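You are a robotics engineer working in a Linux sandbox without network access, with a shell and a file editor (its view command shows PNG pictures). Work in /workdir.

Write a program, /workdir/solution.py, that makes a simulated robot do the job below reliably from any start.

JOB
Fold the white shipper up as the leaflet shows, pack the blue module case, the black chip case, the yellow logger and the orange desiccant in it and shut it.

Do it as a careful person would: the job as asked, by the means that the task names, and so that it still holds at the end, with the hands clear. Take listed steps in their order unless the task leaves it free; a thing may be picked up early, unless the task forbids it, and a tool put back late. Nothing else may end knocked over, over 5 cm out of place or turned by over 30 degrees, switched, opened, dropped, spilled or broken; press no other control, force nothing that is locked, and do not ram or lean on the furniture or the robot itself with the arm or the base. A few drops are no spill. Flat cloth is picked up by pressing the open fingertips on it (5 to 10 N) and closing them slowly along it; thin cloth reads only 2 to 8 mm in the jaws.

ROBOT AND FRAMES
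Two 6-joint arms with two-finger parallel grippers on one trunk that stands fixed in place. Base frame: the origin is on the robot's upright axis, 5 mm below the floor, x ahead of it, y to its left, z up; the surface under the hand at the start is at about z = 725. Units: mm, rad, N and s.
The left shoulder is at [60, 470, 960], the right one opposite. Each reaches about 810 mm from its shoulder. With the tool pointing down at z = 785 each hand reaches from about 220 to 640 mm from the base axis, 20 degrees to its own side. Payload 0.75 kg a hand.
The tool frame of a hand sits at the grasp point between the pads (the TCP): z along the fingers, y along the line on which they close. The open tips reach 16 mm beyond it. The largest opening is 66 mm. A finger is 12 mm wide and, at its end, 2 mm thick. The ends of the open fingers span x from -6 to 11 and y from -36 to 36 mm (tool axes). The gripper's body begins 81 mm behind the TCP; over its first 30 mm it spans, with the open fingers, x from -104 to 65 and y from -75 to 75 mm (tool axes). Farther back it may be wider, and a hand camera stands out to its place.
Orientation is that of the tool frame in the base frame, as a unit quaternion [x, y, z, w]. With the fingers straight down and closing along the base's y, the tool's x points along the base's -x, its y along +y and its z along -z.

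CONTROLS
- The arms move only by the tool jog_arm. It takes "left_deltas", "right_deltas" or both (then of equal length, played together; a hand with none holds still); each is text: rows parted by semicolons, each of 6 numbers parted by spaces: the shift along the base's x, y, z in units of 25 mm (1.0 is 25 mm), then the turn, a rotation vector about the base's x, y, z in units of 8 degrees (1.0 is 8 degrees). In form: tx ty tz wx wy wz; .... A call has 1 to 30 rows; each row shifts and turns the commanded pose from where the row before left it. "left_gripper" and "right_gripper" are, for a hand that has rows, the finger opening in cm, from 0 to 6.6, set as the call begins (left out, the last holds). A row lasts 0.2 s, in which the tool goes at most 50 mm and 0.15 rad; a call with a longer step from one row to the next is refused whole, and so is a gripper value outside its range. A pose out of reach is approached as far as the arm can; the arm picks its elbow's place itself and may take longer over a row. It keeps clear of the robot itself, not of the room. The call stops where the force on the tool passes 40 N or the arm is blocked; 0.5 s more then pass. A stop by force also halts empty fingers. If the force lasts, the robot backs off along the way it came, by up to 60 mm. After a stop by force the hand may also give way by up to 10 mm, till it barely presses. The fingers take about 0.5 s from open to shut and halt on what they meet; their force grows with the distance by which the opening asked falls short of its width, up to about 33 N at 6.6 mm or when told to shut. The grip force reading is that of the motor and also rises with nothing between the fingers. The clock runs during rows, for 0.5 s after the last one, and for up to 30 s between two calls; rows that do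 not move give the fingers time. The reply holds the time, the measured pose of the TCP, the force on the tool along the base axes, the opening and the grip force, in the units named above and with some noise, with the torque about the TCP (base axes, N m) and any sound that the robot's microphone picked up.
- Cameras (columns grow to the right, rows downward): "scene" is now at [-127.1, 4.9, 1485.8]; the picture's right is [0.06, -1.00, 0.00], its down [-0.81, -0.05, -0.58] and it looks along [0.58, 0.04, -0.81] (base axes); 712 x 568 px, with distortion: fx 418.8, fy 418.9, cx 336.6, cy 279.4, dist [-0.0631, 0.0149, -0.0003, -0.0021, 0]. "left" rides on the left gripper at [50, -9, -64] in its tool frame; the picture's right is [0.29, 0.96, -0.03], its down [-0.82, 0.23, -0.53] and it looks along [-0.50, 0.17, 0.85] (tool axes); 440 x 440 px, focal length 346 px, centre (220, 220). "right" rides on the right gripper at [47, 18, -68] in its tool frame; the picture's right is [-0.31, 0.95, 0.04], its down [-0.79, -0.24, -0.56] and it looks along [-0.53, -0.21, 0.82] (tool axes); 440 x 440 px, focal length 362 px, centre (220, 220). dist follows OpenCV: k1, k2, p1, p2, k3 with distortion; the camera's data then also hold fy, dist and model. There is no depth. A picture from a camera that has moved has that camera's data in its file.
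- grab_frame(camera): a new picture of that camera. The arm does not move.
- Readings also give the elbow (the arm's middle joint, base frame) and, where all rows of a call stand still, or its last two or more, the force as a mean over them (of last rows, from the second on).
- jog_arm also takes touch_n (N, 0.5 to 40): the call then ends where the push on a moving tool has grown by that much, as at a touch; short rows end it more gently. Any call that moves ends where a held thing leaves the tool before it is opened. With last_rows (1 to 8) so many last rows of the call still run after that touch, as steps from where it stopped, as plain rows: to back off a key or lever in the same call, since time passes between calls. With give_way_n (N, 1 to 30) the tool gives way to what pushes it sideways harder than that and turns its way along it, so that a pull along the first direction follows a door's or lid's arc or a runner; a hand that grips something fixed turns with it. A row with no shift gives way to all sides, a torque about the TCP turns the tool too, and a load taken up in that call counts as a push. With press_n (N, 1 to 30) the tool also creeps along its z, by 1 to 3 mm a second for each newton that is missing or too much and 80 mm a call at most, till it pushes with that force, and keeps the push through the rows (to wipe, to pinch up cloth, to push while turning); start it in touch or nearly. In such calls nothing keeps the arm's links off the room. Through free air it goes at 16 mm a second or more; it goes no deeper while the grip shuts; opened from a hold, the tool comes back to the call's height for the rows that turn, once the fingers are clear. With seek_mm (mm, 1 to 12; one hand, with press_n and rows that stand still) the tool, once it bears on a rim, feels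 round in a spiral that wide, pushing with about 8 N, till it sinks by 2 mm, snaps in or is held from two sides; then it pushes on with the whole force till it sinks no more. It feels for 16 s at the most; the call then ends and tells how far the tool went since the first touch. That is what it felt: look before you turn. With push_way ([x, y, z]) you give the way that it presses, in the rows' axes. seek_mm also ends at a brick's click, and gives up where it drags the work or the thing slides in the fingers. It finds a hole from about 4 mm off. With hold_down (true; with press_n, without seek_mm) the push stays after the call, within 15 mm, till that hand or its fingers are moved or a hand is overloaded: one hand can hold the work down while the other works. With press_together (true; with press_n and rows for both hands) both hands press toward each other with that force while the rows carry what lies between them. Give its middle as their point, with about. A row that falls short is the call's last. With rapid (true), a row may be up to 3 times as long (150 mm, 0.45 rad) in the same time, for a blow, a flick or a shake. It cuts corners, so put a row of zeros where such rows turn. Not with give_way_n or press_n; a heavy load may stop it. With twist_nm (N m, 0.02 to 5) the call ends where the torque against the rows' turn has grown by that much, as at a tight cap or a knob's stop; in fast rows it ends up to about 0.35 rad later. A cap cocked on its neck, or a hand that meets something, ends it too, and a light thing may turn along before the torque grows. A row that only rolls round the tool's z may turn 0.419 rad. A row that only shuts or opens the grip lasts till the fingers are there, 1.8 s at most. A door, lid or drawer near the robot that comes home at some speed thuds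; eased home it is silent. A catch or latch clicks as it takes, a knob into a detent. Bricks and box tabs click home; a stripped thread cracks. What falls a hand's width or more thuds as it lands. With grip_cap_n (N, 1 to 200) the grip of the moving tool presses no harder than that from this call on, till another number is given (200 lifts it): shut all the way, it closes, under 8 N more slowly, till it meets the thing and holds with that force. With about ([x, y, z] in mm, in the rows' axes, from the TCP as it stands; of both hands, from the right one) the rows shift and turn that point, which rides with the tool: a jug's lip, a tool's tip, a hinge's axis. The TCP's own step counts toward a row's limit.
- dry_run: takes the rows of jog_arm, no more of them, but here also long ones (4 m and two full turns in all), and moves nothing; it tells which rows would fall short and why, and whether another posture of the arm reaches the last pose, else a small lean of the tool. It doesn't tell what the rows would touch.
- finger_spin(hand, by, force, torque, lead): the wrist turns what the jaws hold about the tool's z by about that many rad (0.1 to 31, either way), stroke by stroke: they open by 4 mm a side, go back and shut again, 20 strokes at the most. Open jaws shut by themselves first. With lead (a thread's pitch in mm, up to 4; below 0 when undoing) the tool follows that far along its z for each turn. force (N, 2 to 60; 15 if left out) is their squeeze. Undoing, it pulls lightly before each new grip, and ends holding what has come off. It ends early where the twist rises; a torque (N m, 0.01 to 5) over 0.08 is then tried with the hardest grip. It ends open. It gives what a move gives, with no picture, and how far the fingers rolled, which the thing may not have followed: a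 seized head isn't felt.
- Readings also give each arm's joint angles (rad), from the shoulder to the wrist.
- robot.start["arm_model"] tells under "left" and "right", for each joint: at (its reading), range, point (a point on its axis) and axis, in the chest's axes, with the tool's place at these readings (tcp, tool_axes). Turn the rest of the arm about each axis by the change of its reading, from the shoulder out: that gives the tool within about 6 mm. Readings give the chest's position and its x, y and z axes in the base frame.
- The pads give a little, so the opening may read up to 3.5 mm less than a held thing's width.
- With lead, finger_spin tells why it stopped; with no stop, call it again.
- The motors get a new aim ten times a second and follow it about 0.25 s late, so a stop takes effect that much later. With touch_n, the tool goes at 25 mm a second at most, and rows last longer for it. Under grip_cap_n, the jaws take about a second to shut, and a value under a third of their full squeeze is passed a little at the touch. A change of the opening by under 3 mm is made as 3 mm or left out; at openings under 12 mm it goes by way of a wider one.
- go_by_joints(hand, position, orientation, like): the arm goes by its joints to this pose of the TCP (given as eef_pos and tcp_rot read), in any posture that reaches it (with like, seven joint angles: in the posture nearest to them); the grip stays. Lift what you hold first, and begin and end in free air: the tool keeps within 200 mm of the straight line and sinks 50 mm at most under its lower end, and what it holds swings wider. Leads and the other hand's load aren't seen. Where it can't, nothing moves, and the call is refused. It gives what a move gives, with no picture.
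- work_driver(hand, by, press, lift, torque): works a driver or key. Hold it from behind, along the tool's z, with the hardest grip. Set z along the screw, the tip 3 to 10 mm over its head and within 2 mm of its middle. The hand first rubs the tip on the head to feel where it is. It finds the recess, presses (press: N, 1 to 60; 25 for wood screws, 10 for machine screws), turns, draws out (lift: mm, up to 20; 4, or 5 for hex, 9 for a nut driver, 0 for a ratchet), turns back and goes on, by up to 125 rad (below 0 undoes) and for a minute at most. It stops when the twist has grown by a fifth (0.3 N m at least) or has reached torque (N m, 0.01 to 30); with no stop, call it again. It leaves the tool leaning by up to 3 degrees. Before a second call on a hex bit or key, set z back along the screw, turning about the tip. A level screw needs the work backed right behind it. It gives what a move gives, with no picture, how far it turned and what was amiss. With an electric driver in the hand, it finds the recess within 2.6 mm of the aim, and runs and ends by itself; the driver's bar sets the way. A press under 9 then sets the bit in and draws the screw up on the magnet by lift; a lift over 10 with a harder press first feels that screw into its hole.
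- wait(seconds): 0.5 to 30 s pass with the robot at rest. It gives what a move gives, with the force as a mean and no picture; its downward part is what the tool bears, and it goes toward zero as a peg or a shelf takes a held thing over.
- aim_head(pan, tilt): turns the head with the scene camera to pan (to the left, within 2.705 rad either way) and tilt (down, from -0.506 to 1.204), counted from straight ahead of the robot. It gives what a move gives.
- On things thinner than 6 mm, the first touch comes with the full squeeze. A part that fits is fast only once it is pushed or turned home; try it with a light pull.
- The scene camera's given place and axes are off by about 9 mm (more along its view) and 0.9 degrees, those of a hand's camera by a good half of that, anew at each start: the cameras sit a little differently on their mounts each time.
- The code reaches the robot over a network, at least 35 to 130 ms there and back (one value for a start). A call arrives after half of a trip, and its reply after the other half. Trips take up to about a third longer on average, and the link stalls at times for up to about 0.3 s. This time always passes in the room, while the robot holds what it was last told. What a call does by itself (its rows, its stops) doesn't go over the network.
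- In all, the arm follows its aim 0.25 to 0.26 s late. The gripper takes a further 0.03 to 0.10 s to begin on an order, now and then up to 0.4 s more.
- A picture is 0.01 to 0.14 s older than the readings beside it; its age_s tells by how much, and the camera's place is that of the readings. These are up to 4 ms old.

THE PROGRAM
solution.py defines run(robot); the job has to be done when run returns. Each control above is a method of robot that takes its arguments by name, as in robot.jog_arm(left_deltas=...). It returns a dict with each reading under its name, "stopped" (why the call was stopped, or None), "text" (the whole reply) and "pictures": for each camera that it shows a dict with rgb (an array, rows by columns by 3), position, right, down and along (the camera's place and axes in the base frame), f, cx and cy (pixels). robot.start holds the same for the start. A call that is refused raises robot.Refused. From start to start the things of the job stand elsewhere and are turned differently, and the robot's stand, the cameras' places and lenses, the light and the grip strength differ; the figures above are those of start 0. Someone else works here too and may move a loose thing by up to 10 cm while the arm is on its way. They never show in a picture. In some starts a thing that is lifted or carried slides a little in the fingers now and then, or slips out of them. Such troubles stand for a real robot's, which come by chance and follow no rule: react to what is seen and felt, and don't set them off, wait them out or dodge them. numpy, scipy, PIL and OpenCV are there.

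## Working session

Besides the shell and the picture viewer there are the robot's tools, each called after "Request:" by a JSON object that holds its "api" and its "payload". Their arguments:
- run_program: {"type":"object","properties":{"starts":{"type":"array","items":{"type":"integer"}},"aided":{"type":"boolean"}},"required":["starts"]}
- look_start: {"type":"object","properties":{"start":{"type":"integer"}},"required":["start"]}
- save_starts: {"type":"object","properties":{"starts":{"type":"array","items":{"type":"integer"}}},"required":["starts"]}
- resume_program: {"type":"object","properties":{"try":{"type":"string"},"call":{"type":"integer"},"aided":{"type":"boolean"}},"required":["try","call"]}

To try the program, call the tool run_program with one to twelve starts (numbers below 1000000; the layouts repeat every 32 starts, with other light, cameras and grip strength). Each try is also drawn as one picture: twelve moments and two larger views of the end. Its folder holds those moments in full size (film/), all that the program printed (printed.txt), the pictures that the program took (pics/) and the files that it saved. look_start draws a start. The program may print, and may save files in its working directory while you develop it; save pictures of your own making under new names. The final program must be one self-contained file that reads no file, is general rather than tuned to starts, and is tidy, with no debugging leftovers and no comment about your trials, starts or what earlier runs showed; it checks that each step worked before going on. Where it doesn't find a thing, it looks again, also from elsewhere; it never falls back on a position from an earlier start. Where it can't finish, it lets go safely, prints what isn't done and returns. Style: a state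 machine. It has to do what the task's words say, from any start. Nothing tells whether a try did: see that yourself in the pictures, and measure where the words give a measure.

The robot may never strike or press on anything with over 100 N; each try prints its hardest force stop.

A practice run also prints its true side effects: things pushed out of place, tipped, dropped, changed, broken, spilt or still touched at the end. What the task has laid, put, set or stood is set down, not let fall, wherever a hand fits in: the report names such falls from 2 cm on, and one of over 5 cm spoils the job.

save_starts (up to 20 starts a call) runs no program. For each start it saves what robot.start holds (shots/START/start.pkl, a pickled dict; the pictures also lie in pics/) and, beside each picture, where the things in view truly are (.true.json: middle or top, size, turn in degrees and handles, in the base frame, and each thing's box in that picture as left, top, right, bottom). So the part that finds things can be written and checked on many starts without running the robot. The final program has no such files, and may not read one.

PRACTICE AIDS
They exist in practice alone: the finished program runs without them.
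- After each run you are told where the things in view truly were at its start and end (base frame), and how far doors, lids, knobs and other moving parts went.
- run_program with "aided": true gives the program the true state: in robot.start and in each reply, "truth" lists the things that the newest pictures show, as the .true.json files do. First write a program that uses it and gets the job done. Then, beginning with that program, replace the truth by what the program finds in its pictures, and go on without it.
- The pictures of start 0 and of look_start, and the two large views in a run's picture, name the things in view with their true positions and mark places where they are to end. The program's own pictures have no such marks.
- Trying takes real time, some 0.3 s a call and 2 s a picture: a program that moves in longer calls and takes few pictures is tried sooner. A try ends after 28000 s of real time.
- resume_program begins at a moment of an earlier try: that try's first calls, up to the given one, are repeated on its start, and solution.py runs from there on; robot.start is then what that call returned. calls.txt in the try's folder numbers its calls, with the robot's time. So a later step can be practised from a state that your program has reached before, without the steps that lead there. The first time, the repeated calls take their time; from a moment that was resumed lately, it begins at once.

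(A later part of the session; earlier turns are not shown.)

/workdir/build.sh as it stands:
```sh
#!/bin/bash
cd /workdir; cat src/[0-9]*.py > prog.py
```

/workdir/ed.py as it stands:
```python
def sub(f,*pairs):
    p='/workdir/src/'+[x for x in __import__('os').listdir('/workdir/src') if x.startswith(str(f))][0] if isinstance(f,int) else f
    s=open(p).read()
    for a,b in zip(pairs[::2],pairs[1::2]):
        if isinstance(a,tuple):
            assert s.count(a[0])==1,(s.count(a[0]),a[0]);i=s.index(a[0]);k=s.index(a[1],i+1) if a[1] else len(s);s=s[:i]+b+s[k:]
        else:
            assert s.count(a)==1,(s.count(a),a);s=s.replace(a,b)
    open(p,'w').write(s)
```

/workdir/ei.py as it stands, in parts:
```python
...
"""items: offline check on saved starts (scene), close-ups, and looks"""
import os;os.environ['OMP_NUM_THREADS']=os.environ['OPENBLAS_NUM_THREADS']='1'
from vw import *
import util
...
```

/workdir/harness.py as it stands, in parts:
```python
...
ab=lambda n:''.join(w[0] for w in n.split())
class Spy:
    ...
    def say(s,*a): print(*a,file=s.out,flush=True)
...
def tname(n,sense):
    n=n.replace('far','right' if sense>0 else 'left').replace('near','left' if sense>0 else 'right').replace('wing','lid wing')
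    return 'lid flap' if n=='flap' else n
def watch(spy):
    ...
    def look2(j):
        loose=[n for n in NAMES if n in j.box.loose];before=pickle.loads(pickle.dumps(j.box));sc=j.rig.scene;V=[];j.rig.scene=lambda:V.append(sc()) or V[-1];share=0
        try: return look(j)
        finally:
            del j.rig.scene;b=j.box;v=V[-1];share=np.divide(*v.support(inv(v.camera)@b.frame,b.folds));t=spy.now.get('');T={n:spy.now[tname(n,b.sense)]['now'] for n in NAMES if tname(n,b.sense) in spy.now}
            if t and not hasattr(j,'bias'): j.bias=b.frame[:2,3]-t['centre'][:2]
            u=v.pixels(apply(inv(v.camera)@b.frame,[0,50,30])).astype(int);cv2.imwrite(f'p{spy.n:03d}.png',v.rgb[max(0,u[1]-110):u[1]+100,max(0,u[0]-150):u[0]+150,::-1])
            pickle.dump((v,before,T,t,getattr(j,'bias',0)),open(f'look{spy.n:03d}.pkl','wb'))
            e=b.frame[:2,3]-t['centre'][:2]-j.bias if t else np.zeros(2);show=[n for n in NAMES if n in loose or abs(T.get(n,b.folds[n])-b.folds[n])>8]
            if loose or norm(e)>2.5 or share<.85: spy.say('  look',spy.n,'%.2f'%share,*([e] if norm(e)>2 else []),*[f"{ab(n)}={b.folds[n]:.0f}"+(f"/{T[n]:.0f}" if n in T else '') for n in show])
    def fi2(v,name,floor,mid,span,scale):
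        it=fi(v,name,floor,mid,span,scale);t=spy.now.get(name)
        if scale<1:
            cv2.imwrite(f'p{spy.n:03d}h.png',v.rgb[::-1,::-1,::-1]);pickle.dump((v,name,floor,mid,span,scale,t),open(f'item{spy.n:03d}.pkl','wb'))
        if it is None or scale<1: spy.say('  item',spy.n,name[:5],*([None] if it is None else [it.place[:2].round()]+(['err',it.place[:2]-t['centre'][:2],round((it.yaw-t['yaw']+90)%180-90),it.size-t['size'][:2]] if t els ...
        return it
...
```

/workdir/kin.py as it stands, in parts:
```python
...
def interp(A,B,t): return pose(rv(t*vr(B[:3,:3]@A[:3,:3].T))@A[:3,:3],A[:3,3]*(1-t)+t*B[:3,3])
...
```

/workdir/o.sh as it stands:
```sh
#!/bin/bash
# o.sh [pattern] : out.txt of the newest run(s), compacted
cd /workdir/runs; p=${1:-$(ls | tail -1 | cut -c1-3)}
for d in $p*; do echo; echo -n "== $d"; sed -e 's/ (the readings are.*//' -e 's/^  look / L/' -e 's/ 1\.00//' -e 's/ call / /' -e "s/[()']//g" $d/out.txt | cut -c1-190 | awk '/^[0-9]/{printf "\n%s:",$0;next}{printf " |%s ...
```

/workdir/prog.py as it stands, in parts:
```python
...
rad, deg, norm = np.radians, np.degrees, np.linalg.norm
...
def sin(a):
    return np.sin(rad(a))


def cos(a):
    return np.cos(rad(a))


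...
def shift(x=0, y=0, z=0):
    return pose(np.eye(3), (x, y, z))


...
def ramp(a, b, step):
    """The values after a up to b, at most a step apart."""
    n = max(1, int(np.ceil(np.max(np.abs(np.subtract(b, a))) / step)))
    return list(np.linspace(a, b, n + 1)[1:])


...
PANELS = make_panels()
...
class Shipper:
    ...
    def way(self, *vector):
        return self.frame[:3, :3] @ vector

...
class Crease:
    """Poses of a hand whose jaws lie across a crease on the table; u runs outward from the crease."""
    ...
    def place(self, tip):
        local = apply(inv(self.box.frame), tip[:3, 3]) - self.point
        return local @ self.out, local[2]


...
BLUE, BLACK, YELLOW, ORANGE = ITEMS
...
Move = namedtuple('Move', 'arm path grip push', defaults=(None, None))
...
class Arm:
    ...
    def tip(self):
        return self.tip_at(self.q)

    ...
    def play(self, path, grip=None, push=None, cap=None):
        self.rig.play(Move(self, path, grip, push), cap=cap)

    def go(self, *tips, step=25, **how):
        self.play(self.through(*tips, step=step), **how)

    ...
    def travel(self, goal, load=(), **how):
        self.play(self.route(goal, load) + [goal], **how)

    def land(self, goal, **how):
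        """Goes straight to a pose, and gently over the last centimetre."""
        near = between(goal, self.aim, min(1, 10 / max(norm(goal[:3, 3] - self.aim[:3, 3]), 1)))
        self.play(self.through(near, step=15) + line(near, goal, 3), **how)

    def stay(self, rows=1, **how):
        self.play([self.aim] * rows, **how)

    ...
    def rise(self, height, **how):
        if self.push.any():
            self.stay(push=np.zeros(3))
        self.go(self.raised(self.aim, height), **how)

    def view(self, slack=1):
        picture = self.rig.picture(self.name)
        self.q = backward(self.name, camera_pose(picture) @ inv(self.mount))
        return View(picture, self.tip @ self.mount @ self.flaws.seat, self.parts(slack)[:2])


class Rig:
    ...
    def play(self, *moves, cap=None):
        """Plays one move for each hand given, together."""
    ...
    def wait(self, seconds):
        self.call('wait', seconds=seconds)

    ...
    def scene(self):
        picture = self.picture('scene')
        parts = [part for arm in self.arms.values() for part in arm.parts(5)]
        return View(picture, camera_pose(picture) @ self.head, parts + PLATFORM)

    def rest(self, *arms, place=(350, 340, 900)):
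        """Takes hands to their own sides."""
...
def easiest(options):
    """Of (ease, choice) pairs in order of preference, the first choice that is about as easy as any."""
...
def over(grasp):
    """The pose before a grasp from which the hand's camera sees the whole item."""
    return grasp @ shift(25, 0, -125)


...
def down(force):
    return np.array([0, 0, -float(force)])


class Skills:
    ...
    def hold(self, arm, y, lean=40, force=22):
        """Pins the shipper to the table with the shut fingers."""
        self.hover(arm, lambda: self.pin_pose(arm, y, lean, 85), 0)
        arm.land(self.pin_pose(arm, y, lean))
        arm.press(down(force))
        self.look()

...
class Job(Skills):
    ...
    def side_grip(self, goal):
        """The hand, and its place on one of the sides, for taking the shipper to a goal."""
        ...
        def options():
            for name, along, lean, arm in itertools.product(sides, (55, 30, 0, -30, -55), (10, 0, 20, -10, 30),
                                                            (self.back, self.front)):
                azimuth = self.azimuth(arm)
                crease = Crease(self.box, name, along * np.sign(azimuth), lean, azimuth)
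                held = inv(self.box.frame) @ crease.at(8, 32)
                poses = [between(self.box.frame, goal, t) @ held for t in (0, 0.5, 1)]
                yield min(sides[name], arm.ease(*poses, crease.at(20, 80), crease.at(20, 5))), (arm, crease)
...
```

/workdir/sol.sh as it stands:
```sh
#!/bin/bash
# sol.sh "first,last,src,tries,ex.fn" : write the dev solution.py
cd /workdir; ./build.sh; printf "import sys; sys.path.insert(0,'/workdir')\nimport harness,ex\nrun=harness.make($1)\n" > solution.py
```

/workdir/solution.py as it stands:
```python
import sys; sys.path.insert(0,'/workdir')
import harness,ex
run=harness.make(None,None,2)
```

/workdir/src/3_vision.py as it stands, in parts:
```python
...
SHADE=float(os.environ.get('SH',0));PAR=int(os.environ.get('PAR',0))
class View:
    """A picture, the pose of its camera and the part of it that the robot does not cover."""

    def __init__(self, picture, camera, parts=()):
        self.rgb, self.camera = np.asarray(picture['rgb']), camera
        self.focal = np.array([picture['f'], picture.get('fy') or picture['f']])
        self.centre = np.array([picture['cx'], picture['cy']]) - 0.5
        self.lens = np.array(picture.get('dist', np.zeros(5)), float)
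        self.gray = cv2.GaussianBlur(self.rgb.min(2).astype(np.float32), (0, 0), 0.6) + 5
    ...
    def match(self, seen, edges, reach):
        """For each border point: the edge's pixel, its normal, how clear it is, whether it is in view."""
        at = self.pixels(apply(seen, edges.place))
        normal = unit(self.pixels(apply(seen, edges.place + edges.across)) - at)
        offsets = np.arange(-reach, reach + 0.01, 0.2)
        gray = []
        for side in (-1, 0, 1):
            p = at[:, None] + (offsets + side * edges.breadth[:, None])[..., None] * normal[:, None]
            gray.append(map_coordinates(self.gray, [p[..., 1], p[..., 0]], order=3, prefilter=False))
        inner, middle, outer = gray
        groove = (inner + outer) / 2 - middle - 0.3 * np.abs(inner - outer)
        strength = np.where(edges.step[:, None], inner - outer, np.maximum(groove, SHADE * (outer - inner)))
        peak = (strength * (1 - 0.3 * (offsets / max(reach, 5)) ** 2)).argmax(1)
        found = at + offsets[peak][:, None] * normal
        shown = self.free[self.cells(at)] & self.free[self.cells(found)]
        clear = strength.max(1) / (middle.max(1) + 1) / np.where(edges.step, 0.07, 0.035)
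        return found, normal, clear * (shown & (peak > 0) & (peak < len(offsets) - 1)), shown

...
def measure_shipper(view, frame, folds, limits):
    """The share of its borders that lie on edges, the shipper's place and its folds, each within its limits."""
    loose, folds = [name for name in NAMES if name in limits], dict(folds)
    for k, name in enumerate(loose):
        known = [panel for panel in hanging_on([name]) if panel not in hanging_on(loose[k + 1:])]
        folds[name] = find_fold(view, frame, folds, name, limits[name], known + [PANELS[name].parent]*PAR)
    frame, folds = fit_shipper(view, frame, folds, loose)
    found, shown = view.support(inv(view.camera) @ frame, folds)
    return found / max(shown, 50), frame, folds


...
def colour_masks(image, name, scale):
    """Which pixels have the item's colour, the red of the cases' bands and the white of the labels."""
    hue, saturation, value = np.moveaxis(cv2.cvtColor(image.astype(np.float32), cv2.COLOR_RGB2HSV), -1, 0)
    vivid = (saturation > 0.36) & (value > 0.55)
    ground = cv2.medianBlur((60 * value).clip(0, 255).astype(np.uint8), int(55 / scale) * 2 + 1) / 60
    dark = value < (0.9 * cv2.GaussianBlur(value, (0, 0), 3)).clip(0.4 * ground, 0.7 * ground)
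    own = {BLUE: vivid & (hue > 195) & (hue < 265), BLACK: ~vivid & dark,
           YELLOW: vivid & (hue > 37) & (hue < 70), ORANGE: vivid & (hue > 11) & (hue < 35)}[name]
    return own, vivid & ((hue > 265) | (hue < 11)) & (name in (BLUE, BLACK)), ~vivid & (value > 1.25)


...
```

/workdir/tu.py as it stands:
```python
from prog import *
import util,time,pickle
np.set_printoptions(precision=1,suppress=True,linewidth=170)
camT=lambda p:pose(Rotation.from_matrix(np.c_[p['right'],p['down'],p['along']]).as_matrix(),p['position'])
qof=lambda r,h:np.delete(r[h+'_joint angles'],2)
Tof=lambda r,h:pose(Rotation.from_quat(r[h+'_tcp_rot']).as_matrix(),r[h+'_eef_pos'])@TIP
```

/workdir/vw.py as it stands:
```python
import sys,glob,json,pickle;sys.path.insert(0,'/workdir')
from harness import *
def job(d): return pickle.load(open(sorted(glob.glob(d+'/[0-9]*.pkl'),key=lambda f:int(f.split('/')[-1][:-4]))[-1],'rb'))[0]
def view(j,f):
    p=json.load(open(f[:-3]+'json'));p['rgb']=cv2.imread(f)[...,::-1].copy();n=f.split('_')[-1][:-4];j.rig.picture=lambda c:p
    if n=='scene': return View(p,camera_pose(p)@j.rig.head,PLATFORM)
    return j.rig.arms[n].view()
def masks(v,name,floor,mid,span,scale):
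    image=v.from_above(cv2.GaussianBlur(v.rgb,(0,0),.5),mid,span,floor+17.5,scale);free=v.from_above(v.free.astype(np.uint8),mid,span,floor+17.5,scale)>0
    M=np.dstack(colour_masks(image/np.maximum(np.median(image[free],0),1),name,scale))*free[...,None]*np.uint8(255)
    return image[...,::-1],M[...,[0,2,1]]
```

```bash
cd /workdir && cat > e1.py <<'EOF'
from ed import sub
sub(3,"SHADE * (outer","0.4 * (outer",("import os\nSHADE","class View:"),"","[PANELS[name].parent]*PAR","[PANELS[name].parent]",
"    own = {BLUE: vivid & (hue > 195) & (hue < 265), BLACK: ~vivid & dark,\n",
"    tinted = (saturation > np.interp(scale, (1, 2), (0.36, 0.25))) & (value > 0.55)\n    own = {BLUE: tinted & (hue > 195) & (hue < 265), BLACK: ~vivid & dark,\n")
sub(5,"shift(25, 0, -125)","shift(38, 0, -125)")
sub('harness.py',"if loose or norm(e)>2.5 or share<.85:","if loose or norm(e)>4 or share<.78:","*([e] if norm(e)>2 else [])","*([e] if norm(e)>4 else [])","'%.2f'%share,","*['%.2f'%share]*(share<.85),",
"if it is None or scale<1: spy.say(","if it is None or scale<1 and t and (norm(it.place[:2]-t['centre'][:2])>6 or np.abs(it.size-t['size'][:2]).max()>6): spy.say(")
sub('harness.py',"*['%.2f'%share]*(share<.85)","*['%.2f'%share]*int(share<.85)")
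EOF
python3 e1.py; ./sol.sh "None,None,2"; ./ei.py; export OMP_NUM_THREADS=1 OPENBLAS_NUM_THREADS=1; python3 mock.py | grep '[:(]'
```

```text
shot 32 8:ora?
close 24 087_start1/item391:blu[  6.   0. -10.   1.]
look 258 075_10/look436:blu 075_10/look438:blu,bla,yel 087_1/look368:blu 087_1/look370:blu 087_1/look379:blu 087_2/look466:blu 087_2/look468:blu
28 420,57 yel ora ('SETBACK', 'square', 'the right hand does not reach that far', [1422, 1195, 833, 902])
```

```bash
cd /workdir && cat > e1.py <<'EOF'
from ed import sub
sub(5,"def easiest(options):","def easiest(options, least=-0.3):","if most < -0.3:","if most < least:")
sub(7,"def side_grip(self, goal):","def side_grip(self, goal, least):","        return easiest(options())","        return easiest(options(), least)",
"for share in (1, 0.5, 0.25):","for share, least in ((1, 0.2), (0.5, 0.2), (0.25, 0.1), (0.25, -0.3)):","self.side_grip(goal)","self.side_grip(goal, least)")
EOF
python3 e1.py; ./sol.sh "None,None,2"; export OMP_NUM_THREADS=1 OPENBLAS_NUM_THREADS=1; python3 mock.py 28 10 27 2 3
```

```text
28 420,57 yel ora
10 424,67 ora
27 412,57 blu bla yel ora
2 412,-57 blu yel
3 436,-67 yel ora
```

Request:
{"api": "run_program", "payload": {"starts": [39,3,4,28], "aided": true}}

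```text
start 39: the program ran to its end; ended at 1001 s after 444 calls; force stops 1, the hardest at 47 N; side effects: shipper lid is still touched; picture: runs/088_start39/film.png
truly, at the start (base frame, mm): white shipper middle [443.0, -56.0, 717.0], turned 11.0 degrees; blue module case middle [545.0, -388.0, 723.0], turned -109.0 degrees; white shipper inside top [443.0, -55.0, 718.0], turned 11.0 degrees; black chip case middle [335.0, 446.0, 724.0], turned 71.0 degrees; yellow logger middle [459.0, -474.0, 724.0], turned 98.0 degrees; orange desiccant middle [458.0, 402.0, 724.0], turned -28.0 degrees; white shipper left front ear middle [340.0, -190.0, 717.0], turned to -0.0 degrees (shut 90.0, open 0.0); white shipper front wall middle [463.0, -166.0, 717.0], turned to -0.0 degrees (shut 90.0, open 0.0); white shipper wall top middle [469.0, -193.0, 717.0], turned to -0.0 degrees (shut 90.0, open 0.0); white shipper inner wall middle [474.0, -220.0, 717.0], turned to -0.0 degrees (shut 90.0, open 0.0); white shipper left side middle [319.0, -80.0, 717.0], turned to 0.0 degrees (shut 90.0, open 0.0); white shipper right front ear middle [587.0, -144.0, 717.0], turned to -0.0 degrees (shut 90.0, open 0.0); white shipper left back ear middle [299.0, 29.0, 717.0], turned to 0.0 degrees (shut 90.0, open 0.0); white shipper left lid wing middle [288.0, 139.0, 717.0], turned to 0.0 degrees (shut 90.0, open 0.0); white shipper lid middle [403.0, 157.0, 717.0], turned to 0.0 degrees (shut 90.0, open 0.0); white shipper back wall middle [422.0, 53.0, 717.0], turned to -0.0 degrees (shut 90.0, open 0.0)
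truly, at the end (base frame, mm): white shipper middle [420.0, -64.0, 717.0], turned -1.0 degrees; white shipper inside top [420.0, -62.0, 718.0], turned -1.0 degrees; black chip case middle [335.0, 446.0, 724.0], turned 71.0 degrees; white shipper left lid wing middle [307.0, 158.0, 717.0], turned to 0.1 degrees (shut 90.0, open 0.0); white shipper back wall middle [421.0, 47.0, 717.0], turned to -0.0 degrees (shut 90.0, open 0.0); white shipper lid middle [422.0, 153.0, 717.0], turned to 0.0 degrees (shut 90.0, open 0.0); white shipper left back ear middle [346.0, 22.0, 742.0], turned to 86.7 degrees (shut 90.0, open 0.0); white shipper right lid wing middle [534.0, 155.0, 729.0], turned to 40.9 degrees (shut 90.0, open 0.0); white shipper lid flap middle [424.0, 250.0, 730.0], turned to 40.4 degrees (shut 90.0, open 0.0); white shipper left side middle [318.0, -63.0, 741.0], turned to 88.8 degrees (shut 90.0, open 0.0); white shipper right side middle [522.0, -65.0, 741.0], turned to 89.0 degrees (shut 90.0, open 0.0); white shipper inner wall middle [419.0, -144.0, 743.0], turned to 96.4 degrees (shut 90.0, open 0.0); white shipper wall top middle [419.0, -147.0, 766.0], turned to 82.7 degrees (shut 90.0, open 0.0); white shipper front wall middle [419.0, -151.0, 741.0], turned to 89.5 degrees (shut 90.0, open 0.0); shipper leaflet middle [739.0, 46.0, 848.0], turned -89.0 degrees
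truly, parts that move: white shipper left front ear turns from 90 (shut) to 0 (open) degrees: -0 at the start, -27.9 to 131.6 on the way, 89.6 at the end; white shipper front wall turns from 90 (shut) to 0 (open) degrees: -0 at the start, -0 to 93.6 on the way, 89.5 at the end; white shipper wall top turns from 90 (shut) to 0 (open) degrees: -0 at the start, -1 to 82.7 on the way, 82.7 at the end; white shipper inner wall turns from 90 (shut) to 0 (open) degrees: -0 at the start, -0.5 to 109.9 on the way, 96.4 at the end; white shipper left side turns from 90 (shut) to 0 (open) degrees: 0 at the start, 0 to 146.7 on the way, 88.8 at the end; white shipper right front ear turns from 90 (shut) to 0 (open) degrees: -0 at the start, -75.9 to 138.8 on the way, 89.6 at the end; white shipper left back ear turns from 90 (shut) to 0 (open) degrees: 0 at the start, -27.9 to 146 on the way, 86.7 at the end; white shipper left lid wing turns from 90 (shut) to 0 (open) degrees: 0 at the start, 0 to 9.1 on the way, 0.1 at the end

start 3: the program ran to its end; ended at 1229 s after 537 calls; force stops 1, the hardest at 48 N; side effects: none; picture: runs/088_start3/film.png
truly, at the start (base frame, mm): white shipper middle [371.0, -73.0, 730.0], turned 35.0 degrees; blue module case middle [330.0, -387.0, 736.0], turned -78.0 degrees; white shipper inside top [370.0, -72.0, 731.0], turned 35.0 degrees; black chip case middle [306.0, 377.0, 737.0], turned -78.0 degrees; yellow logger middle [416.0, 246.0, 738.0], turned 72.0 degrees; orange desiccant middle [553.0, -306.0, 738.0], turned -19.0 degrees; white shipper inner wall middle [466.0, -210.0, 730.0], turned to -0.0 degrees (shut 90.0, open 0.0); white shipper wall top middle [451.0, -188.0, 730.0], turned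 to -0.0 degrees (shut 90.0, open 0.0); white shipper front wall middle [435.0, -165.0, 730.0], turned to -0.0 degrees (shut 90.0, open 0.0); white shipper left front ear middle [332.0, -238.0, 730.0], turned to -0.0 degrees (shut 90.0, open 0.0); white shipper right lid wing middle [340.0, 174.0, 730.0], turned to 0.0 degrees (shut 90.0, open 0.0); white shipper right back ear middle [411.0, 89.0, 730.0], turned to 0.0 degrees (shut 90.0, open 0.0); white shipper lid middle [247.0, 105.0, 730.0], turned to -0.0 degrees (shut 90.0, open 0.0); white shipper back wall middle [308.0, 18.0, 730.0], turned to -0.0 degrees (shut 90.0, open 0.0); white shipper lid flap middle [189.0, 188.0, 730.0], turned to 0.0 degrees (shut 90.0, open 0.0); white shipper right front ear middle [539.0, -94.0, 730.0], turned to -0.0 degrees (shut 90.0, open 0.0)
truly, at the end (base frame, mm): white shipper middle [394.0, -3.0, 730.0], turned 1.0 degrees; blue module case middle [422.0, -38.0, 739.0], turned 1.0 degrees; white shipper inside top [394.0, -2.0, 731.0], turned 1.0 degrees; black chip case middle [437.0, 25.0, 740.0], turned -180.0 degrees; yellow logger middle [355.0, 29.0, 741.0], turned 0.0 degrees; orange desiccant middle [336.0, -35.0, 741.0], turned -49.0 degrees; white shipper lid flap middle [390.0, 269.0, 853.0], turned to 58.5 degrees (shut 90.0, open 0.0); white shipper left lid wing middle [293.0, 189.0, 812.0], turned to 86.2 degrees (shut 90.0, open 0.0); white shipper lid middle [391.0, 197.0, 794.0], turned to -2.2 degrees (shut 90.0, open 0.0); white shipper right lid wing middle [488.0, 192.0, 812.0], turned to 91.2 degrees (shut 90.0, open 0.0)
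truly, parts that move: white shipper inner wall turns from 90 (shut) to 0 (open) degrees: -0 at the start, -0.5 to 110.4 on the way, 85.6 at the end; white shipper wall top turns from 90 (shut) to 0 (open) degrees: -0 at the start, -0.9 to 93.6 on the way, 93.5 at the end; white shipper front wall turns from 90 (shut) to 0 (open) degrees: -0 at the start, -0 to 93.4 on the way, 89.4 at the end; white shipper left front ear turns from 90 (shut) to 0 (open) degrees: -0 at the start, -30.3 to 131.5 on the way, 89.6 at the end; white shipper right lid wing turns from 90 (shut) to 0 (open) degrees: 0 at the start, 0 to 153 on the way, 91.2 at the end; white shipper right back ear turns from 90 (shut) to 0 (open) degrees: 0 at the start, -21.4 to 147.7 on the way, 87.9 at the end; white shipper lid turns from 90 (shut) to 0 (open) degrees: -0 at the start, -2.3 to 14 on the way, -2.2 at the end; white shipper back wall turns from 90 (shut) to 0 (open) degrees: -0 at the start, -0.1 to 90.5 on the way, 30.7 at the end

start 4: the program ran to its end; ended at 836 s after 357 calls; force stops 0; side effects: shipper roll is still touched; shipper left side is still touched; picture: runs/088_start4/film.png
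truly, at the start (base frame, mm): white shipper middle [457.0, -125.0, 727.0], turned 35.0 degrees; blue module case middle [607.0, -408.0, 733.0], turned 83.0 degrees; white shipper inside top [456.0, -124.0, 728.0], turned 35.0 degrees; black chip case middle [489.0, 293.0, 734.0], turned -96.0 degrees; yellow logger middle [392.0, 414.0, 734.0], turned -62.0 degrees; orange desiccant middle [303.0, -411.0, 735.0], turned 161.0 degrees; white shipper lid middle [331.0, 52.0, 727.0], turned to 0.0 degrees (shut 90.0, open 0.0); white shipper lid flap middle [273.0, 135.0, 727.0], turned to 0.0 degrees (shut 90.0, open 0.0); white shipper right lid wing middle [424.0, 122.0, 727.0], turned to 0.0 degrees (shut 90.0, open 0.0); white shipper back wall middle [393.0, -34.0, 727.0], turned to -0.0 degrees (shut 90.0, open 0.0); white shipper left lid wing middle [235.0, -12.0, 727.0], turned to 0.0 degrees (shut 90.0, open 0.0); white shipper left side middle [354.0, -198.0, 727.0], turned to 0.0 degrees (shut 90.0, open 0.0); white shipper right back ear middle [496.0, 38.0, 727.0], turned to 0.0 degrees (shut 90.0, open 0.0); white shipper left front ear middle [419.0, -290.0, 727.0], turned to -0.0 degrees (shut 90.0, open 0.0); white shipper left back ear middle [290.0, -108.0, 727.0], turned to 0.0 degrees (shut 90.0, open 0.0); white shipper front wall middle [521.0, -216.0, 727.0], turned to -0.0 degrees (shut 90.0, open 0.0)
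truly, at the end (base frame, mm): white shipper middle [412.0, -52.0, 727.0], turned 0.0 degrees; blue module case middle [607.0, -408.0, 733.0], turned 83.0 degrees; yellow logger middle [392.0, 414.0, 734.0], turned -62.0 degrees; orange desiccant middle [303.0, -411.0, 735.0], turned 161.0 degrees; white shipper front wall middle [413.0, -138.0, 751.0], turned to 90.5 degrees (shut 90.0, open 0.0); white shipper inner wall middle [413.0, -131.0, 753.0], turned to 98.6 degrees (shut 90.0, open 0.0); white shipper left front ear middle [340.0, -135.0, 752.0], turned to 90.1 degrees (shut 90.0, open 0.0); white shipper wall top middle [413.0, -135.0, 776.0], turned to 80.5 degrees (shut 90.0, open 0.0); white shipper left side middle [310.0, -52.0, 751.0], turned to 88.8 degrees (shut 90.0, open 0.0); white shipper right side middle [514.0, -52.0, 751.0], turned to 88.9 degrees (shut 90.0, open 0.0); white shipper left back ear middle [338.0, 32.0, 752.0], turned to 88.9 degrees (shut 90.0, open 0.0); white shipper right back ear middle [487.0, 29.0, 752.0], turned to 95.4 degrees (shut 90.0, open 0.0); white shipper back wall middle [412.0, 59.0, 727.0], turned to 0.0 degrees (shut 90.0, open 0.0); white shipper lid middle [412.0, 165.0, 727.0], turned to -0.0 degrees (shut 90.0, open 0.0); white shipper left lid wing middle [296.0, 168.0, 727.0], turned to 0.4 degrees (shut 90.0, open 0.0); white shipper right lid wing middle [528.0, 169.0, 727.0], turned to 0.6 degrees (shut 90.0, open 0.0)
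truly, parts that move: white shipper lid turns from 90 (shut) to 0 (open) degrees: 0 at the start, -0.2 to 0.1 on the way, -0 at the end; white shipper lid flap turns from 90 (shut) to 0 (open) degrees: 0 at the start, 0 to 0 on the way, 0 at the end; white shipper right lid wing turns from 90 (shut) to 0 (open) degrees: 0 at the start, 0 to 0.7 on the way, 0.6 at the end; white shipper back wall turns from 90 (shut) to 0 (open) degrees: -0 at the start, -1.5 to 0.2 on the way, 0 at the end; white shipper left lid wing turns from 90 (shut) to 0 (open) degrees: 0 at the start, 0 to 0.4 on the way, 0.4 at the end; white shipper left side turns from 90 (shut) to 0 (open) degrees: 0 at the start, 0 to 155.6 on the way, 88.8 at the end; white shipper right back ear turns from 90 (shut) to 0 (open) degrees: 0 at the start, -37.7 to 159.8 on the way, 95.4 at the end; white shipper left front ear turns from 90 (shut) to 0 (open) degrees: -0 at the start, -59.3 to 145.7 on the way, 90.1 at the end

start 28: the program ran to its end; ended at 861 s after 389 calls; force stops 2, the hardest at 46 N; side effects: shipper lid is still touched; picture: runs/088_start28/film.png
truly, at the start (base frame, mm): white shipper middle [392.0, -98.0, 719.0], turned 176.0 degrees; blue module case middle [408.0, -509.0, 725.0], turned 18.0 degrees; white shipper inside top [392.0, -100.0, 720.0], turned 176.0 degrees; black chip case middle [249.0, -550.0, 727.0], turned -149.0 degrees; yellow logger middle [555.0, 170.0, 727.0], turned 21.0 degrees; orange desiccant middle [337.0, 196.0, 727.0], turned 62.0 degrees; white shipper front wall middle [400.0, 13.0, 719.0], turned to -0.0 degrees (shut 90.0, open 0.0); white shipper wall top middle [401.0, 41.0, 719.0], turned to -0.0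 degrees (shut 90.0, open 0.0); white shipper inner wall middle [403.0, 68.0, 719.0], turned to -0.0 degrees (shut 90.0, open 0.0); white shipper right front ear middle [274.0, 22.0, 719.0], turned to -0.0 degrees (shut 90.0, open 0.0); white shipper right side middle [267.0, -90.0, 719.0], turned to 0.0 degrees (shut 90.0, open 0.0); white shipper left front ear middle [525.0, 6.0, 719.0], turned to -0.0 degrees (shut 90.0, open 0.0); white shipper lid middle [379.0, -315.0, 719.0], turned to 0.0 degrees (shut 90.0, open 0.0); white shipper lid flap middle [372.0, -416.0, 719.0], turned to 0.0 degrees (shut 90.0, open 0.0); white shipper back wall middle [385.0, -209.0, 719.0], turned to -0.0 degrees (shut 90.0, open 0.0); white shipper left side middle [518.0, -106.0, 719.0], turned to 0.0 degrees (shut 90.0, open 0.0)
truly, at the end (base frame, mm): white shipper middle [414.0, 64.0, 719.0], turned -177.0 degrees; blue module case middle [408.0, -509.0, 725.0], turned 18.0 degrees; white shipper inside top [414.0, 62.0, 721.0], turned -177.0 degrees; black chip case middle [249.0, -550.0, 727.0], turned -149.0 degrees; yellow logger middle [417.0, 438.0, 727.0], turned 151.0 degrees; white shipper right lid wing middle [311.0, -163.0, 719.0], turned to 0.1 degrees (shut 90.0, open 0.0); white shipper back wall middle [420.0, -47.0, 719.0], turned to -0.0 degrees (shut 90.0, open 0.0); white shipper lid middle [426.0, -153.0, 719.0], turned to 0.0 degrees (shut 90.0, open 0.0); white shipper right back ear middle [344.0, -25.0, 744.0], turned to 86.2 degrees (shut 90.0, open 0.0); white shipper left back ear middle [493.0, -15.0, 744.0], turned to 89.0 degrees (shut 90.0, open 0.0); white shipper left lid wing middle [539.0, -150.0, 729.0], turned to 32.6 degrees (shut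 90.0, open 0.0); white shipper lid flap middle [432.0, -254.0, 723.0], turned to 12.6 degrees (shut 90.0, open 0.0); white shipper right side middle [312.0, 58.0, 744.0], turned to 88.8 degrees (shut 90.0, open 0.0); white shipper left side middle [516.0, 70.0, 744.0], turned to 89.0 degrees (shut 90.0, open 0.0); white shipper inner wall middle [410.0, 144.0, 745.0], turned to 98.3 degrees (shut 90.0, open 0.0); white shipper wall top middle [409.0, 148.0, 769.0], turned to 80.8 degrees (shut 90.0, open 0.0)
truly, parts that move: white shipper front wall turns from 90 (shut) to 0 (open) degrees: -0 at the start, -0 to 93.4 on the way, 89.5 at the end; white shipper wall top turns from 90 (shut) to 0 (open) degrees: -0 at the start, -0.6 to 80.8 on the way, 80.8 at the end; white shipper inner wall turns from 90 (shut) to 0 (open) degrees: -0 at the start, -0.2 to 110.3 on the way, 98.3 at the end; white shipper right front ear turns from 90 (shut) to 0 (open) degrees: -0 at the start, -28.2 to 133.6 on the way, 89.6 at the end; white shipper right side turns from 90 (shut) to 0 (open) degrees: 0 at the start, 0 to 146.8 on the way, 88.8 at the end; white shipper left front ear turns from 90 (shut) to 0 (open) degrees: -0 at the start, -22.4 to 139.2 on the way, 89.6 at the end; white shipper lid turns from 90 (shut) to 0 (open) degrees: 0 at the start, 0 to 0.2 on the way, 0 at the end; white shipper lid flap turns from 90 (shut) to 0 (open) degrees: 0 at the start, 0 to 29.9 on the way, 12.6 at the end
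```

```bash
cd /workdir && ./o.sh; ./lp.py 088 | cut -c7-
```

```text
== 088_start28
0 survey:
58 clear: |  item 62 yello [555. 161.] err [ 0.5 -8.7] -1 [-2.9  1.1] |  item 76 orang [340. 190.] err [ 2.7 -6.2] 28 [-0.3 -0.4]
87 square: | L108 fs=20/19 | L121 fs=39/42 | L133 fs=46
133 sides: | L152 ns=29/31 | L178 fs=86/86 ffe=-10/-10 fbe=-16/-10 ns=92/88 nfe=-14/-14 nbe=-14/-14
178 ears: | L192 fs=82/82 ffe=75/77 ns=87/83 nfe=79/79 | L200 fs=80/80 ffe=80/83 | L223 fs=80/80 fbe=90/89 ns=86/82 nbe=88/87
226 front_wall: | L245 fw=2/1 iw=-3 | L258 fw=21/21 iw=2 | L267 fw=55/52 wt=28/33 iw=21/15
267 lock: |  !! 282 [stopped in row 1 left hand: the held thing left the tool; the commanded pose is now the measured one] |  !! 291 [heard: click, click]
299 wings: |  !! 322 [stopped in row 5 right hand: the force on the tool passed its limit at 46 N |  SETBACK 322 stopped in row 5 right hand: the force on the tool passed its limit at 46 N
325 recover: | L339 fw=36 nw=2
339 clear:
340 square: | L351 wt=90/81 iw=90/98 fs=89/89
351 wings: | L381 wt=90/81 iw=90/98 f=16/13 nw=3/0 |  !! 386 [stopped in row 6 right hand: the force on the tool passed its limit at 43 N |  SETBACK 386 stopped in row 6 right hand: the force on the tool passed its limit at 43 N
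== 088_start3
0 survey:
58 clear:
73 square: | L94 0.77 ns=4/4 | L107 0.78 ns=31/32 | L119 ns=47
119 sides: | L138 fs=35/36 | L163 fs=86/86 ffe=-10/-9 fbe=-16/-9 ns=93/88 nfe=-15/-15 nbe=-16/-15
163 ears: | L177 fs=83/82 ffe=76/78 ns=89/85 nfe=77/78 | L185 fs=80/79 ffe=81/84 | L208 fs=80/80 fbe=89/88 ns=88/83 nbe=88/86
211 front_wall: | L230 fw=2/1 iw=-4 | L243 fw=20/20 iw=3 | L252 fw=52/52 wt=29/31 iw=24/17
252 lock: |  !! 267 [stopped in row 1 right hand: the held thing left the tool; the commanded pose is now the measured one] |  !! 275 [heard: click, click]
283 wings: |  !! 305 [stopped in row 6 left hand: the force on the tool passed its limit at 48 N |  SETBACK 305 stopped in row 6 left hand: the force on the tool passed its limit at 48 N
308 recover: | L322 fw=36 nw=2
322 clear:
323 square: | L334 wt=90/82 fs=90
334 wings: | L364 wt=90/82 f=3/0 nw=32/32 | L377 wt=90/82 f=30/30 | L403 wt=90/82 f=62/64 fw=91/91 nw=91/86
406 back_wall: | L422 bw=12/12 l=-0/-2 | L433 0.75 bw=27 l=1/-2
433 clear:
433 square: | L444 iw=103/86 ns=95
444 pack: |  item 488 blue  None |  item 490 blue  None |  item 492 blue  None |  item 494 blue  None |  item 496 blue  None |  item 498 blue  None |  item 514 blue  None |  item 514 black None |  item 516 blue  None |  item 516 black None |  item 518 blue  None |  item 518 black None |  item 520 blue  None |  item 520 black None |  item 522 blue  None |  item 522 black None |  item 524 blue  None |  item 524 black None |  item 526 black None |  item 528 black None |  item 530 black None |  item 532 black None |  item 534 black None |  SETBACK 534 not found: black chip case [pack, 1605, find_items, 1214]
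== 088_start39
0 survey:
59 clear:
61 square: | L82 ns=-0/0 | L95 ns=-0/0 | L108 ns=-0/0 | L121 ns=17/18 |  SETBACK 121 the near side does not come up [square, 1420, start_folds, 1128]
124 recover:
138 clear:
139 square: | L160 ns=34/35 | L172 ns=45/47
172 sides: | L191 fs=1/0 | L204 fs=3/3 | L217 fs=34/34 | L240 fs=84/85 ffe=-8/-6 fbe=-16 ns=92/88 nfe=-14/-13 nbe=-13/-13 | L252 fs=95/96 ffe=-43/-43 fbe=-25
252 ears: | L266 fs=86/87 ffe=79/82 fbe=-25/-43 ns=89/84 nfe=77/78 | L289 fs=79/80 fbe=90/90 ns=87/83 nbe=89/87
292 front_wall: | L311 fw=2/1 iw=-4/0 | L324 fw=23/22 iw=3/0 | L333 fw=53/52 wt=26/33 iw=24/16
333 lock: |  !! 352 [heard: click, click]
360 wings: | L401 f=3/0 fw=6/3 nw=4/0 | L436 f=38/40 fw=42/41 nw=1/0 |  !! 441 [stopped in row 6 left hand: the force on the tool passed its limit at 47 N |  SETBACK 441 stopped in row 6 left hand: the force on the tool passed its limit at 47 N
== 088_start4
0 survey:
57 clear:
72 square: | L93 ns=-1/0 | L106 ns=-0/0 | L119 ns=-0/0 | L132 ns=7/8 |  SETBACK 132 the near side does not come up [square, 1420, start_folds, 1128]
135 recover:
149 clear:
150 square: | L171 ns=33/34 | L183 ns=48/50
183 sides: | L202 fs=1/1 | L215 fs=36/42 | L241 fs=94/94 ffe=-38/-38 fbe=-16 ns=91/91 nfe=-24/-32 nbe=-27/-32
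241 ears: | L255 fs=86/86 ffe=79/81 ns=88/83 nfe=76/81 | L263 ns=84/81 nfe=82/87 | L286 fs=79/80 fbe=-29/-28 ns=84/80 nbe=91/89 | L295 fs=76/76 fbe=96
298 front_wall: | L317 fw=20/21 iw=7/0 | L326 fw=55/53 wt=26/35 iw=12/7
326 lock: |  !! 339 [stopped in row 2 right hand: the held thing left the tool; the commanded pose is now the measured one] |  !! 352 [heard: click, click] |  !! 354 ["right hand out of reach, approached as far as the arm can: row 1 row 1: the arm cant take that pose from this posture; short by 0.0 mm and 0.052 rad"] |  SETBACK 354 right hand out of reach, approached as far as the arm can: row 1 row 1: the arm cant take that pos [lock, 1526, stay, 857, play, 833]
8 99 r fs lean37 N9 (2.9 0.8 -0) (0.5 1.1 3) (-0.5 0.6 3) (-1.8 -0.2 4) (-1.3 -2.2 6) (-21.2 -16.4 -1) H29 F21
8 112 r fs lean37 N11 (3.0 0.0 0) (-1.6 0.9 4) (-3.4 2.4 3) (-6.3 -1.4 3) (-10.4 -4.4 3) (-12.1 -13.4 4) H28 F17
8 143 l ns lean37 N9 (2.5 -0.2 0) (7.8 0.5 1) (0.2 0.1 0) (-0.3 -1.3 -0) (2.2 -3.3 -0) (6.2 -3.7 -1) H26 F26
8 236 l fw lean6 N7 (-0.5 -0.1 -1) (5.4 -0.2 -1) (-1.1 0.2 -2) (-2.2 1.2 -1) (-14.7 1.8 -7) (-12.3 1.9 -8) H28 F21
8 249 l fw lean6 N8 (-1.5 -0.2 -2) (4.2 -0.6 -1) (-0.9 -0.6 -2) (-1.6 -0.5 -2) (-5.2 1.1 -2) (-8.0 1.6 -4) H27 F21
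8 309 r fw lean31 N9 (3.0 0.2 1) (-0.2 0.6 4) (-0.8 0.7 4) (-0.6 1.5 5) (-1.1 -0.4 6) (-0.1 0.5 6) H28 F21
8 320 r nw lean31 N9 (0.8 -0.1 0) (5.8 0.3 1) (6.5 0.2 1) H23 F29
8 361 r nw lean31 N9 (0.8 -0.1 -1) (6.8 -0.8 -0) (-1.5 -0.5 0) (-1.0 -2.1 1) (-16.7 1.2 6) (-9.4 -2.7 7) H27 F38
8 372 r f lean6 N9 (0.3 -0.1 2) (5.6 -0.2 2) (-1.4 0.2 2) (-1.0 -1.7 2) (0.7 -2.6 1) (-11.7 -3.0 -7) H28 F24
8 385 r nw lean31 N11 (-0.7 -0.1 -0) (4.9 0.7 -0) H5 F16
3 85 r ns lean37 N9 (-1.3 0.2 -1) (5.0 -0.1 -2) (-0.1 0.4 -1) (-0.5 -3.7 -2) (2.4 -7.1 -4) (-5.8 -3.4 -5) H26 F35
3 98 r ns lean37 N11 (-1.3 0.2 -1) (-0.2 0.0 -3) (-1.1 0.0 -2) (-5.5 -0.5 -5) (-7.4 -1.0 -5) (-2.5 -5.1 -4) H28 F26
3 129 r fs lean37 N9 (1.7 0.6 -1) (-0.7 0.2 -4) (-0.4 0.7 -4) (-1.8 -1.9 -5) (0.2 -1.7 -7) (-5.0 -10.8 -9) H28 F23
3 221 r fw lean6 N7 (1.9 -0.0 -3) (6.7 -0.4 -1) (-0.3 0.2 -2) (-0.6 -1.5 -1) (-14.5 0.8 -7) (-10.7 -1.8 -8) H26 F29
3 234 r fw lean6 N8 (0.5 -0.1 -2) (5.6 0.4 -1) (-0.4 0.5 -1) (-1.2 -0.3 -0) (-3.6 -0.1 -0) (-6.7 -2.0 -4) H27 F27
3 293 l fw lean31 N9 (1.3 0.6 -0) (-0.3 0.2 3) (-2.5 -0.5 4) (-3.1 -3.3 6) (-3.4 -1.2 6) (-6.1 -7.7 7) H31 F20
3 304 l nw lean31 N9 (0.7 0.2 1) (7.2 0.7 1) H9 F14
3 344 l nw lean31 N9 (1.8 -0.1 -0) (7.1 -0.2 1) (1.3 0.1 0) (0.9 -1.6 -0) (3.8 -4.3 0) (4.8 -3.4 -0) H20 F34
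3 355 l f lean6 N9 (1.4 0.3 0) (6.5 -0.7 1) (2.3 -0.2 1) (-2.1 -1.3 -0) (-19.0 1.5 -4) (-10.8 -2.7 -7) H21 F21
3 368 l f lean6 N11 (0.6 0.0 -1) (4.8 0.7 1) (-0.1 -0.0 0) (0.0 -1.2 2) (2.1 -1.9 2) (3.8 0.0 2) H21 F22
9 73 r ns lean37 N9 (1.0 0.4 -0) (6.6 -0.2 -0) (-0.1 0.1 0) (0.2 -2.7 1) (-19.6 3.2 -10) (-8.5 -6.6 -9) H27 F32
9 86 r ns lean37 N11 (1.4 0.9 1) (2.6 -0.0 1) (-0.7 0.2 3) (0.2 -1.9 2) (-23.4 3.4 -12) (-10.6 -6.9 -14) H28 F27
9 99 r ns lean37 N7 (-0.2 0.4 -1) (5.1 0.4 -0) (-0.3 0.1 1) (0.1 -2.0 1) (-14.5 1.8 -8) (-7.8 -4.6 -9) H28 F34
9 112 r ns lean37 N13 (-0.3 0.0 -0) (-0.4 0.6 -0) (-1.5 0.2 0) (-0.6 -3.1 0) (0.1 -4.0 1) (-13.0 -8.0 -16) H29 F27
9 151 r ns lean37 N9 (-1.0 0.0 1) (4.0 -0.2 -0) (-3.6 0.6 0) (-8.4 3.2 -1) (-7.1 -1.6 -3) (-0.6 -7.0 -4) H26 F28
9 182 r fs lean37 N9 (0.8 0.0 -1) (-0.4 1.2 -4) (-0.7 1.6 -4) (-1.4 -0.2 -6) (-28.0 -11.7 14) (-22.7 -19.0 2) H28 F23
9 195 r fs lean37 N11 (1.4 0.6 0) (-0.2 1.1 -4) (-0.9 1.9 -5) (-0.5 -0.2 -5) (-34.7 -16.4 15) (-26.7 -24.9 2) H27 F24
9 208 r fs lean37 N7 (2.5 0.7 -1) (0.4 2.3 -4) (-0.4 1.7 -4) (-0.7 -0.8 -4) (0.9 -4.5 -6) (-0.4 -7.2 -8) H26 F20
9 302 r fw lean6 N7 (0.8 0.2 0) (6.3 -0.3 1) (6.2 -0.1 2) (-0.4 -1.2 2) (-13.2 -0.4 -5) (-11.8 -0.8 -6) H27 F27
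9 315 r fw lean6 N8 (-0.6 -0.2 -1) (5.4 -0.5 1) (0.1 -0.5 1) (-0.9 -2.2 2) (-2.8 -1.2 2) (-9.7 -1.5 -4) H26 F32
9 370 l fw lean31 N9 (3.6 0.7 -1) (-0.3 -0.5 3) (-0.9 -0.3 2) (-1.0 0.2 2) (-20.6 -10.4 -12) (-17.9 -15.8 -4) H28 F22
9 381 l nw lean31 N9 (-1.5 0.2 -0) (4.3 -0.2 1) (0.8 0.2 -1) (1.8 -4.1 -0) (-17.8 0.9 7) (-10.3 -3.5 7) H26 F38
9 392 l f lean6 N9 (-1.2 -0.9 2) (3.6 0.4 4) (-1.6 0.9 4) (-0.9 -1.5 4) (-21.3 1.5 -4) (-13.6 -0.6 -5) H28 F25
9 405 l fw lean31 N11 (2.8 1.4 -1) (0.3 0.2 2) (-0.7 0.3 2) (-1.3 0.6 2) (-1.1 -0.7 4) (-10.0 -13.0 2) H30 F24
9 416 l nw lean31 N11 (-1.4 0.0 -3) (4.4 -0.3 -2) (-0.1 -0.2 -3) (0.4 -2.6 -2) (-22.4 2.0 8) (-12.6 -3.0 8) H29 F35
9 427 l f lean6 N11 (-2.8 -0.1 2) (1.6 0.5 5) (0.4 0.0 5) (0.6 -2.0 5) (2.4 -2.0 5) (-8.3 3.8 3) H29 F26
9 440 l nw lean31 N7 (0.3 -0.1 -2) (6.4 0.4 -1) H7 F16
4 84 r ns lean37 N9 (0.5 0.0 -0) (2.3 0.5 -1) (-0.6 0.4 -1) (-3.7 -1.4 -3) (-13.1 3.7 -3) (-4.9 -3.8 -4) H27 F33
4 97 r ns lean37 N11 (-0.7 -0.1 -1) (-2.5 0.5 -0) (-6.3 0.6 -0) (-21.1 7.3 -1) (-15.9 2.6 -3) (-4.7 -5.5 -5) H28 F24
4 110 r ns lean37 N7 (-1.0 0.2 -3) (4.9 -0.2 -5) (0.1 -0.1 -4) (-0.4 -4.0 -5) (-10.5 1.3 -1) (-3.2 -4.7 -3) H28 F31
4 123 r ns lean37 N13 (0.3 -0.1 -2) (-0.9 0.5 -3) (-2.4 0.3 -4) (-6.9 -1.1 -7) (-6.8 -3.4 -9) (-6.4 -7.0 -3) H26 F28
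4 162 r ns lean37 N9 (-0.0 0.2 -1) (2.2 0.5 -2) (-0.4 -0.1 -1) (-2.8 2.2 -1) (-4.1 -1.2 -3) (1.1 -6.1 -2) H26 F26
4 193 r fs lean37 N9 (-0.7 0.3 -0) (-1.2 1.3 -4) (-1.7 3.2 -4) (-0.9 2.1 -4) (-29.8 -14.8 11) (-22.0 -18.3 3) H26 F23
4 206 r fs lean37 N11 (-0.1 -0.1 -0) (-0.6 2.0 -4) (-1.7 1.8 -4) (-2.3 3.7 -5) (-1.1 1.4 -5) (-14.7 -16.5 -5) H28 F24
4 308 r fw lean6 N7 (1.1 0.2 -4) (5.9 0.2 -3) (-1.0 -0.3 -4) (-1.7 1.0 -2) (-3.7 0.4 -2) (-7.9 2.6 -4) H27 F23
```

```bash
cd /workdir
cat > ex.py <<'EOF'
from harness import *
def trial(j,spy,arm,crease,N=9,follow=1,top=32,dwell=0):
    box=j.box;K=j.back if arm is j.front else j.front;name=crease.name;pin=K.push
    L=crease.length;inward=-box.way(*crease.out);o=[];now=[0]
    def at(a,gap=0): return crease.at(L*cos(a)+gap,L*sin(a)+crease.corner,deg(np.arcsin((follow*L*sin(a)-6)/66)),-33)
    push=lambda a:N*((cos(a)+.4*sin(a))*inward+down(sin(a)-.4*cos(a)))
    def S(pic=True):
        t={}
        if pic: v=j.rig.scene();t=spy.now.get(tname(name,box.sense),{})
        if pic and not t: v=arm.view();t=spy.now.get(tname(name,box.sense),{})
        now[0]=t.get('now',5)
        P=[crease.place(arm.tip@shift(9,s*arm.width/2,0)) for s in(1,-1)];a,b=sorted(P)
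        o.append('%.1f %.1f i%.0f'%(b[0]-L,b[1],a[1])+(' >%s'%(t.get('now')) if pic else ''))
    arm.travel(shift(z=70)@at(0,5),grip=66);arm.land(at(0,5));arm.stay(3,push=down(7));S(0)
    j.rig.play(Move(arm,[arm.aim]*5,push=down(6)+(N+2)*inward),Move(K,[K.aim],push=pin-.5*N*inward));S(0)
    arm.stay(3,push=down(2)+(N+2)*inward);S(0)
    for a,b in ((0,10),(10,20),(20,top))[:1 if dwell else 3]:
        arm.play([at(a) for a in ramp(a,b,2.5)],push=push(b));S()
    if dwell: j.rig.wait(dwell);S()
    j.rig.play(Move(arm,[arm.aim]*4,push=down(0)),Move(K,[K.aim],push=pin));arm.go(shift(*-10*inward)@arm.aim,step=3);arm.rise(40);j.rig.rest(arm);S()
    spy.say(' ',ab(name),N,':',', '.join(o))
def a(j,spy):
  j.hold(j.front,170)
  C=[Crease(j.box,n,*((0,0,180) if n=='flap' else (220,30,90))) for n in ('far wing','near wing','flap')]
  trial(j,spy,j.back,C[1],dwell=20)
  for c in C: trial(j,spy,j.back,c)
EOF
./sol.sh "'088_start39/360','wings',1,ex.a"
```

```text
(no output)
```

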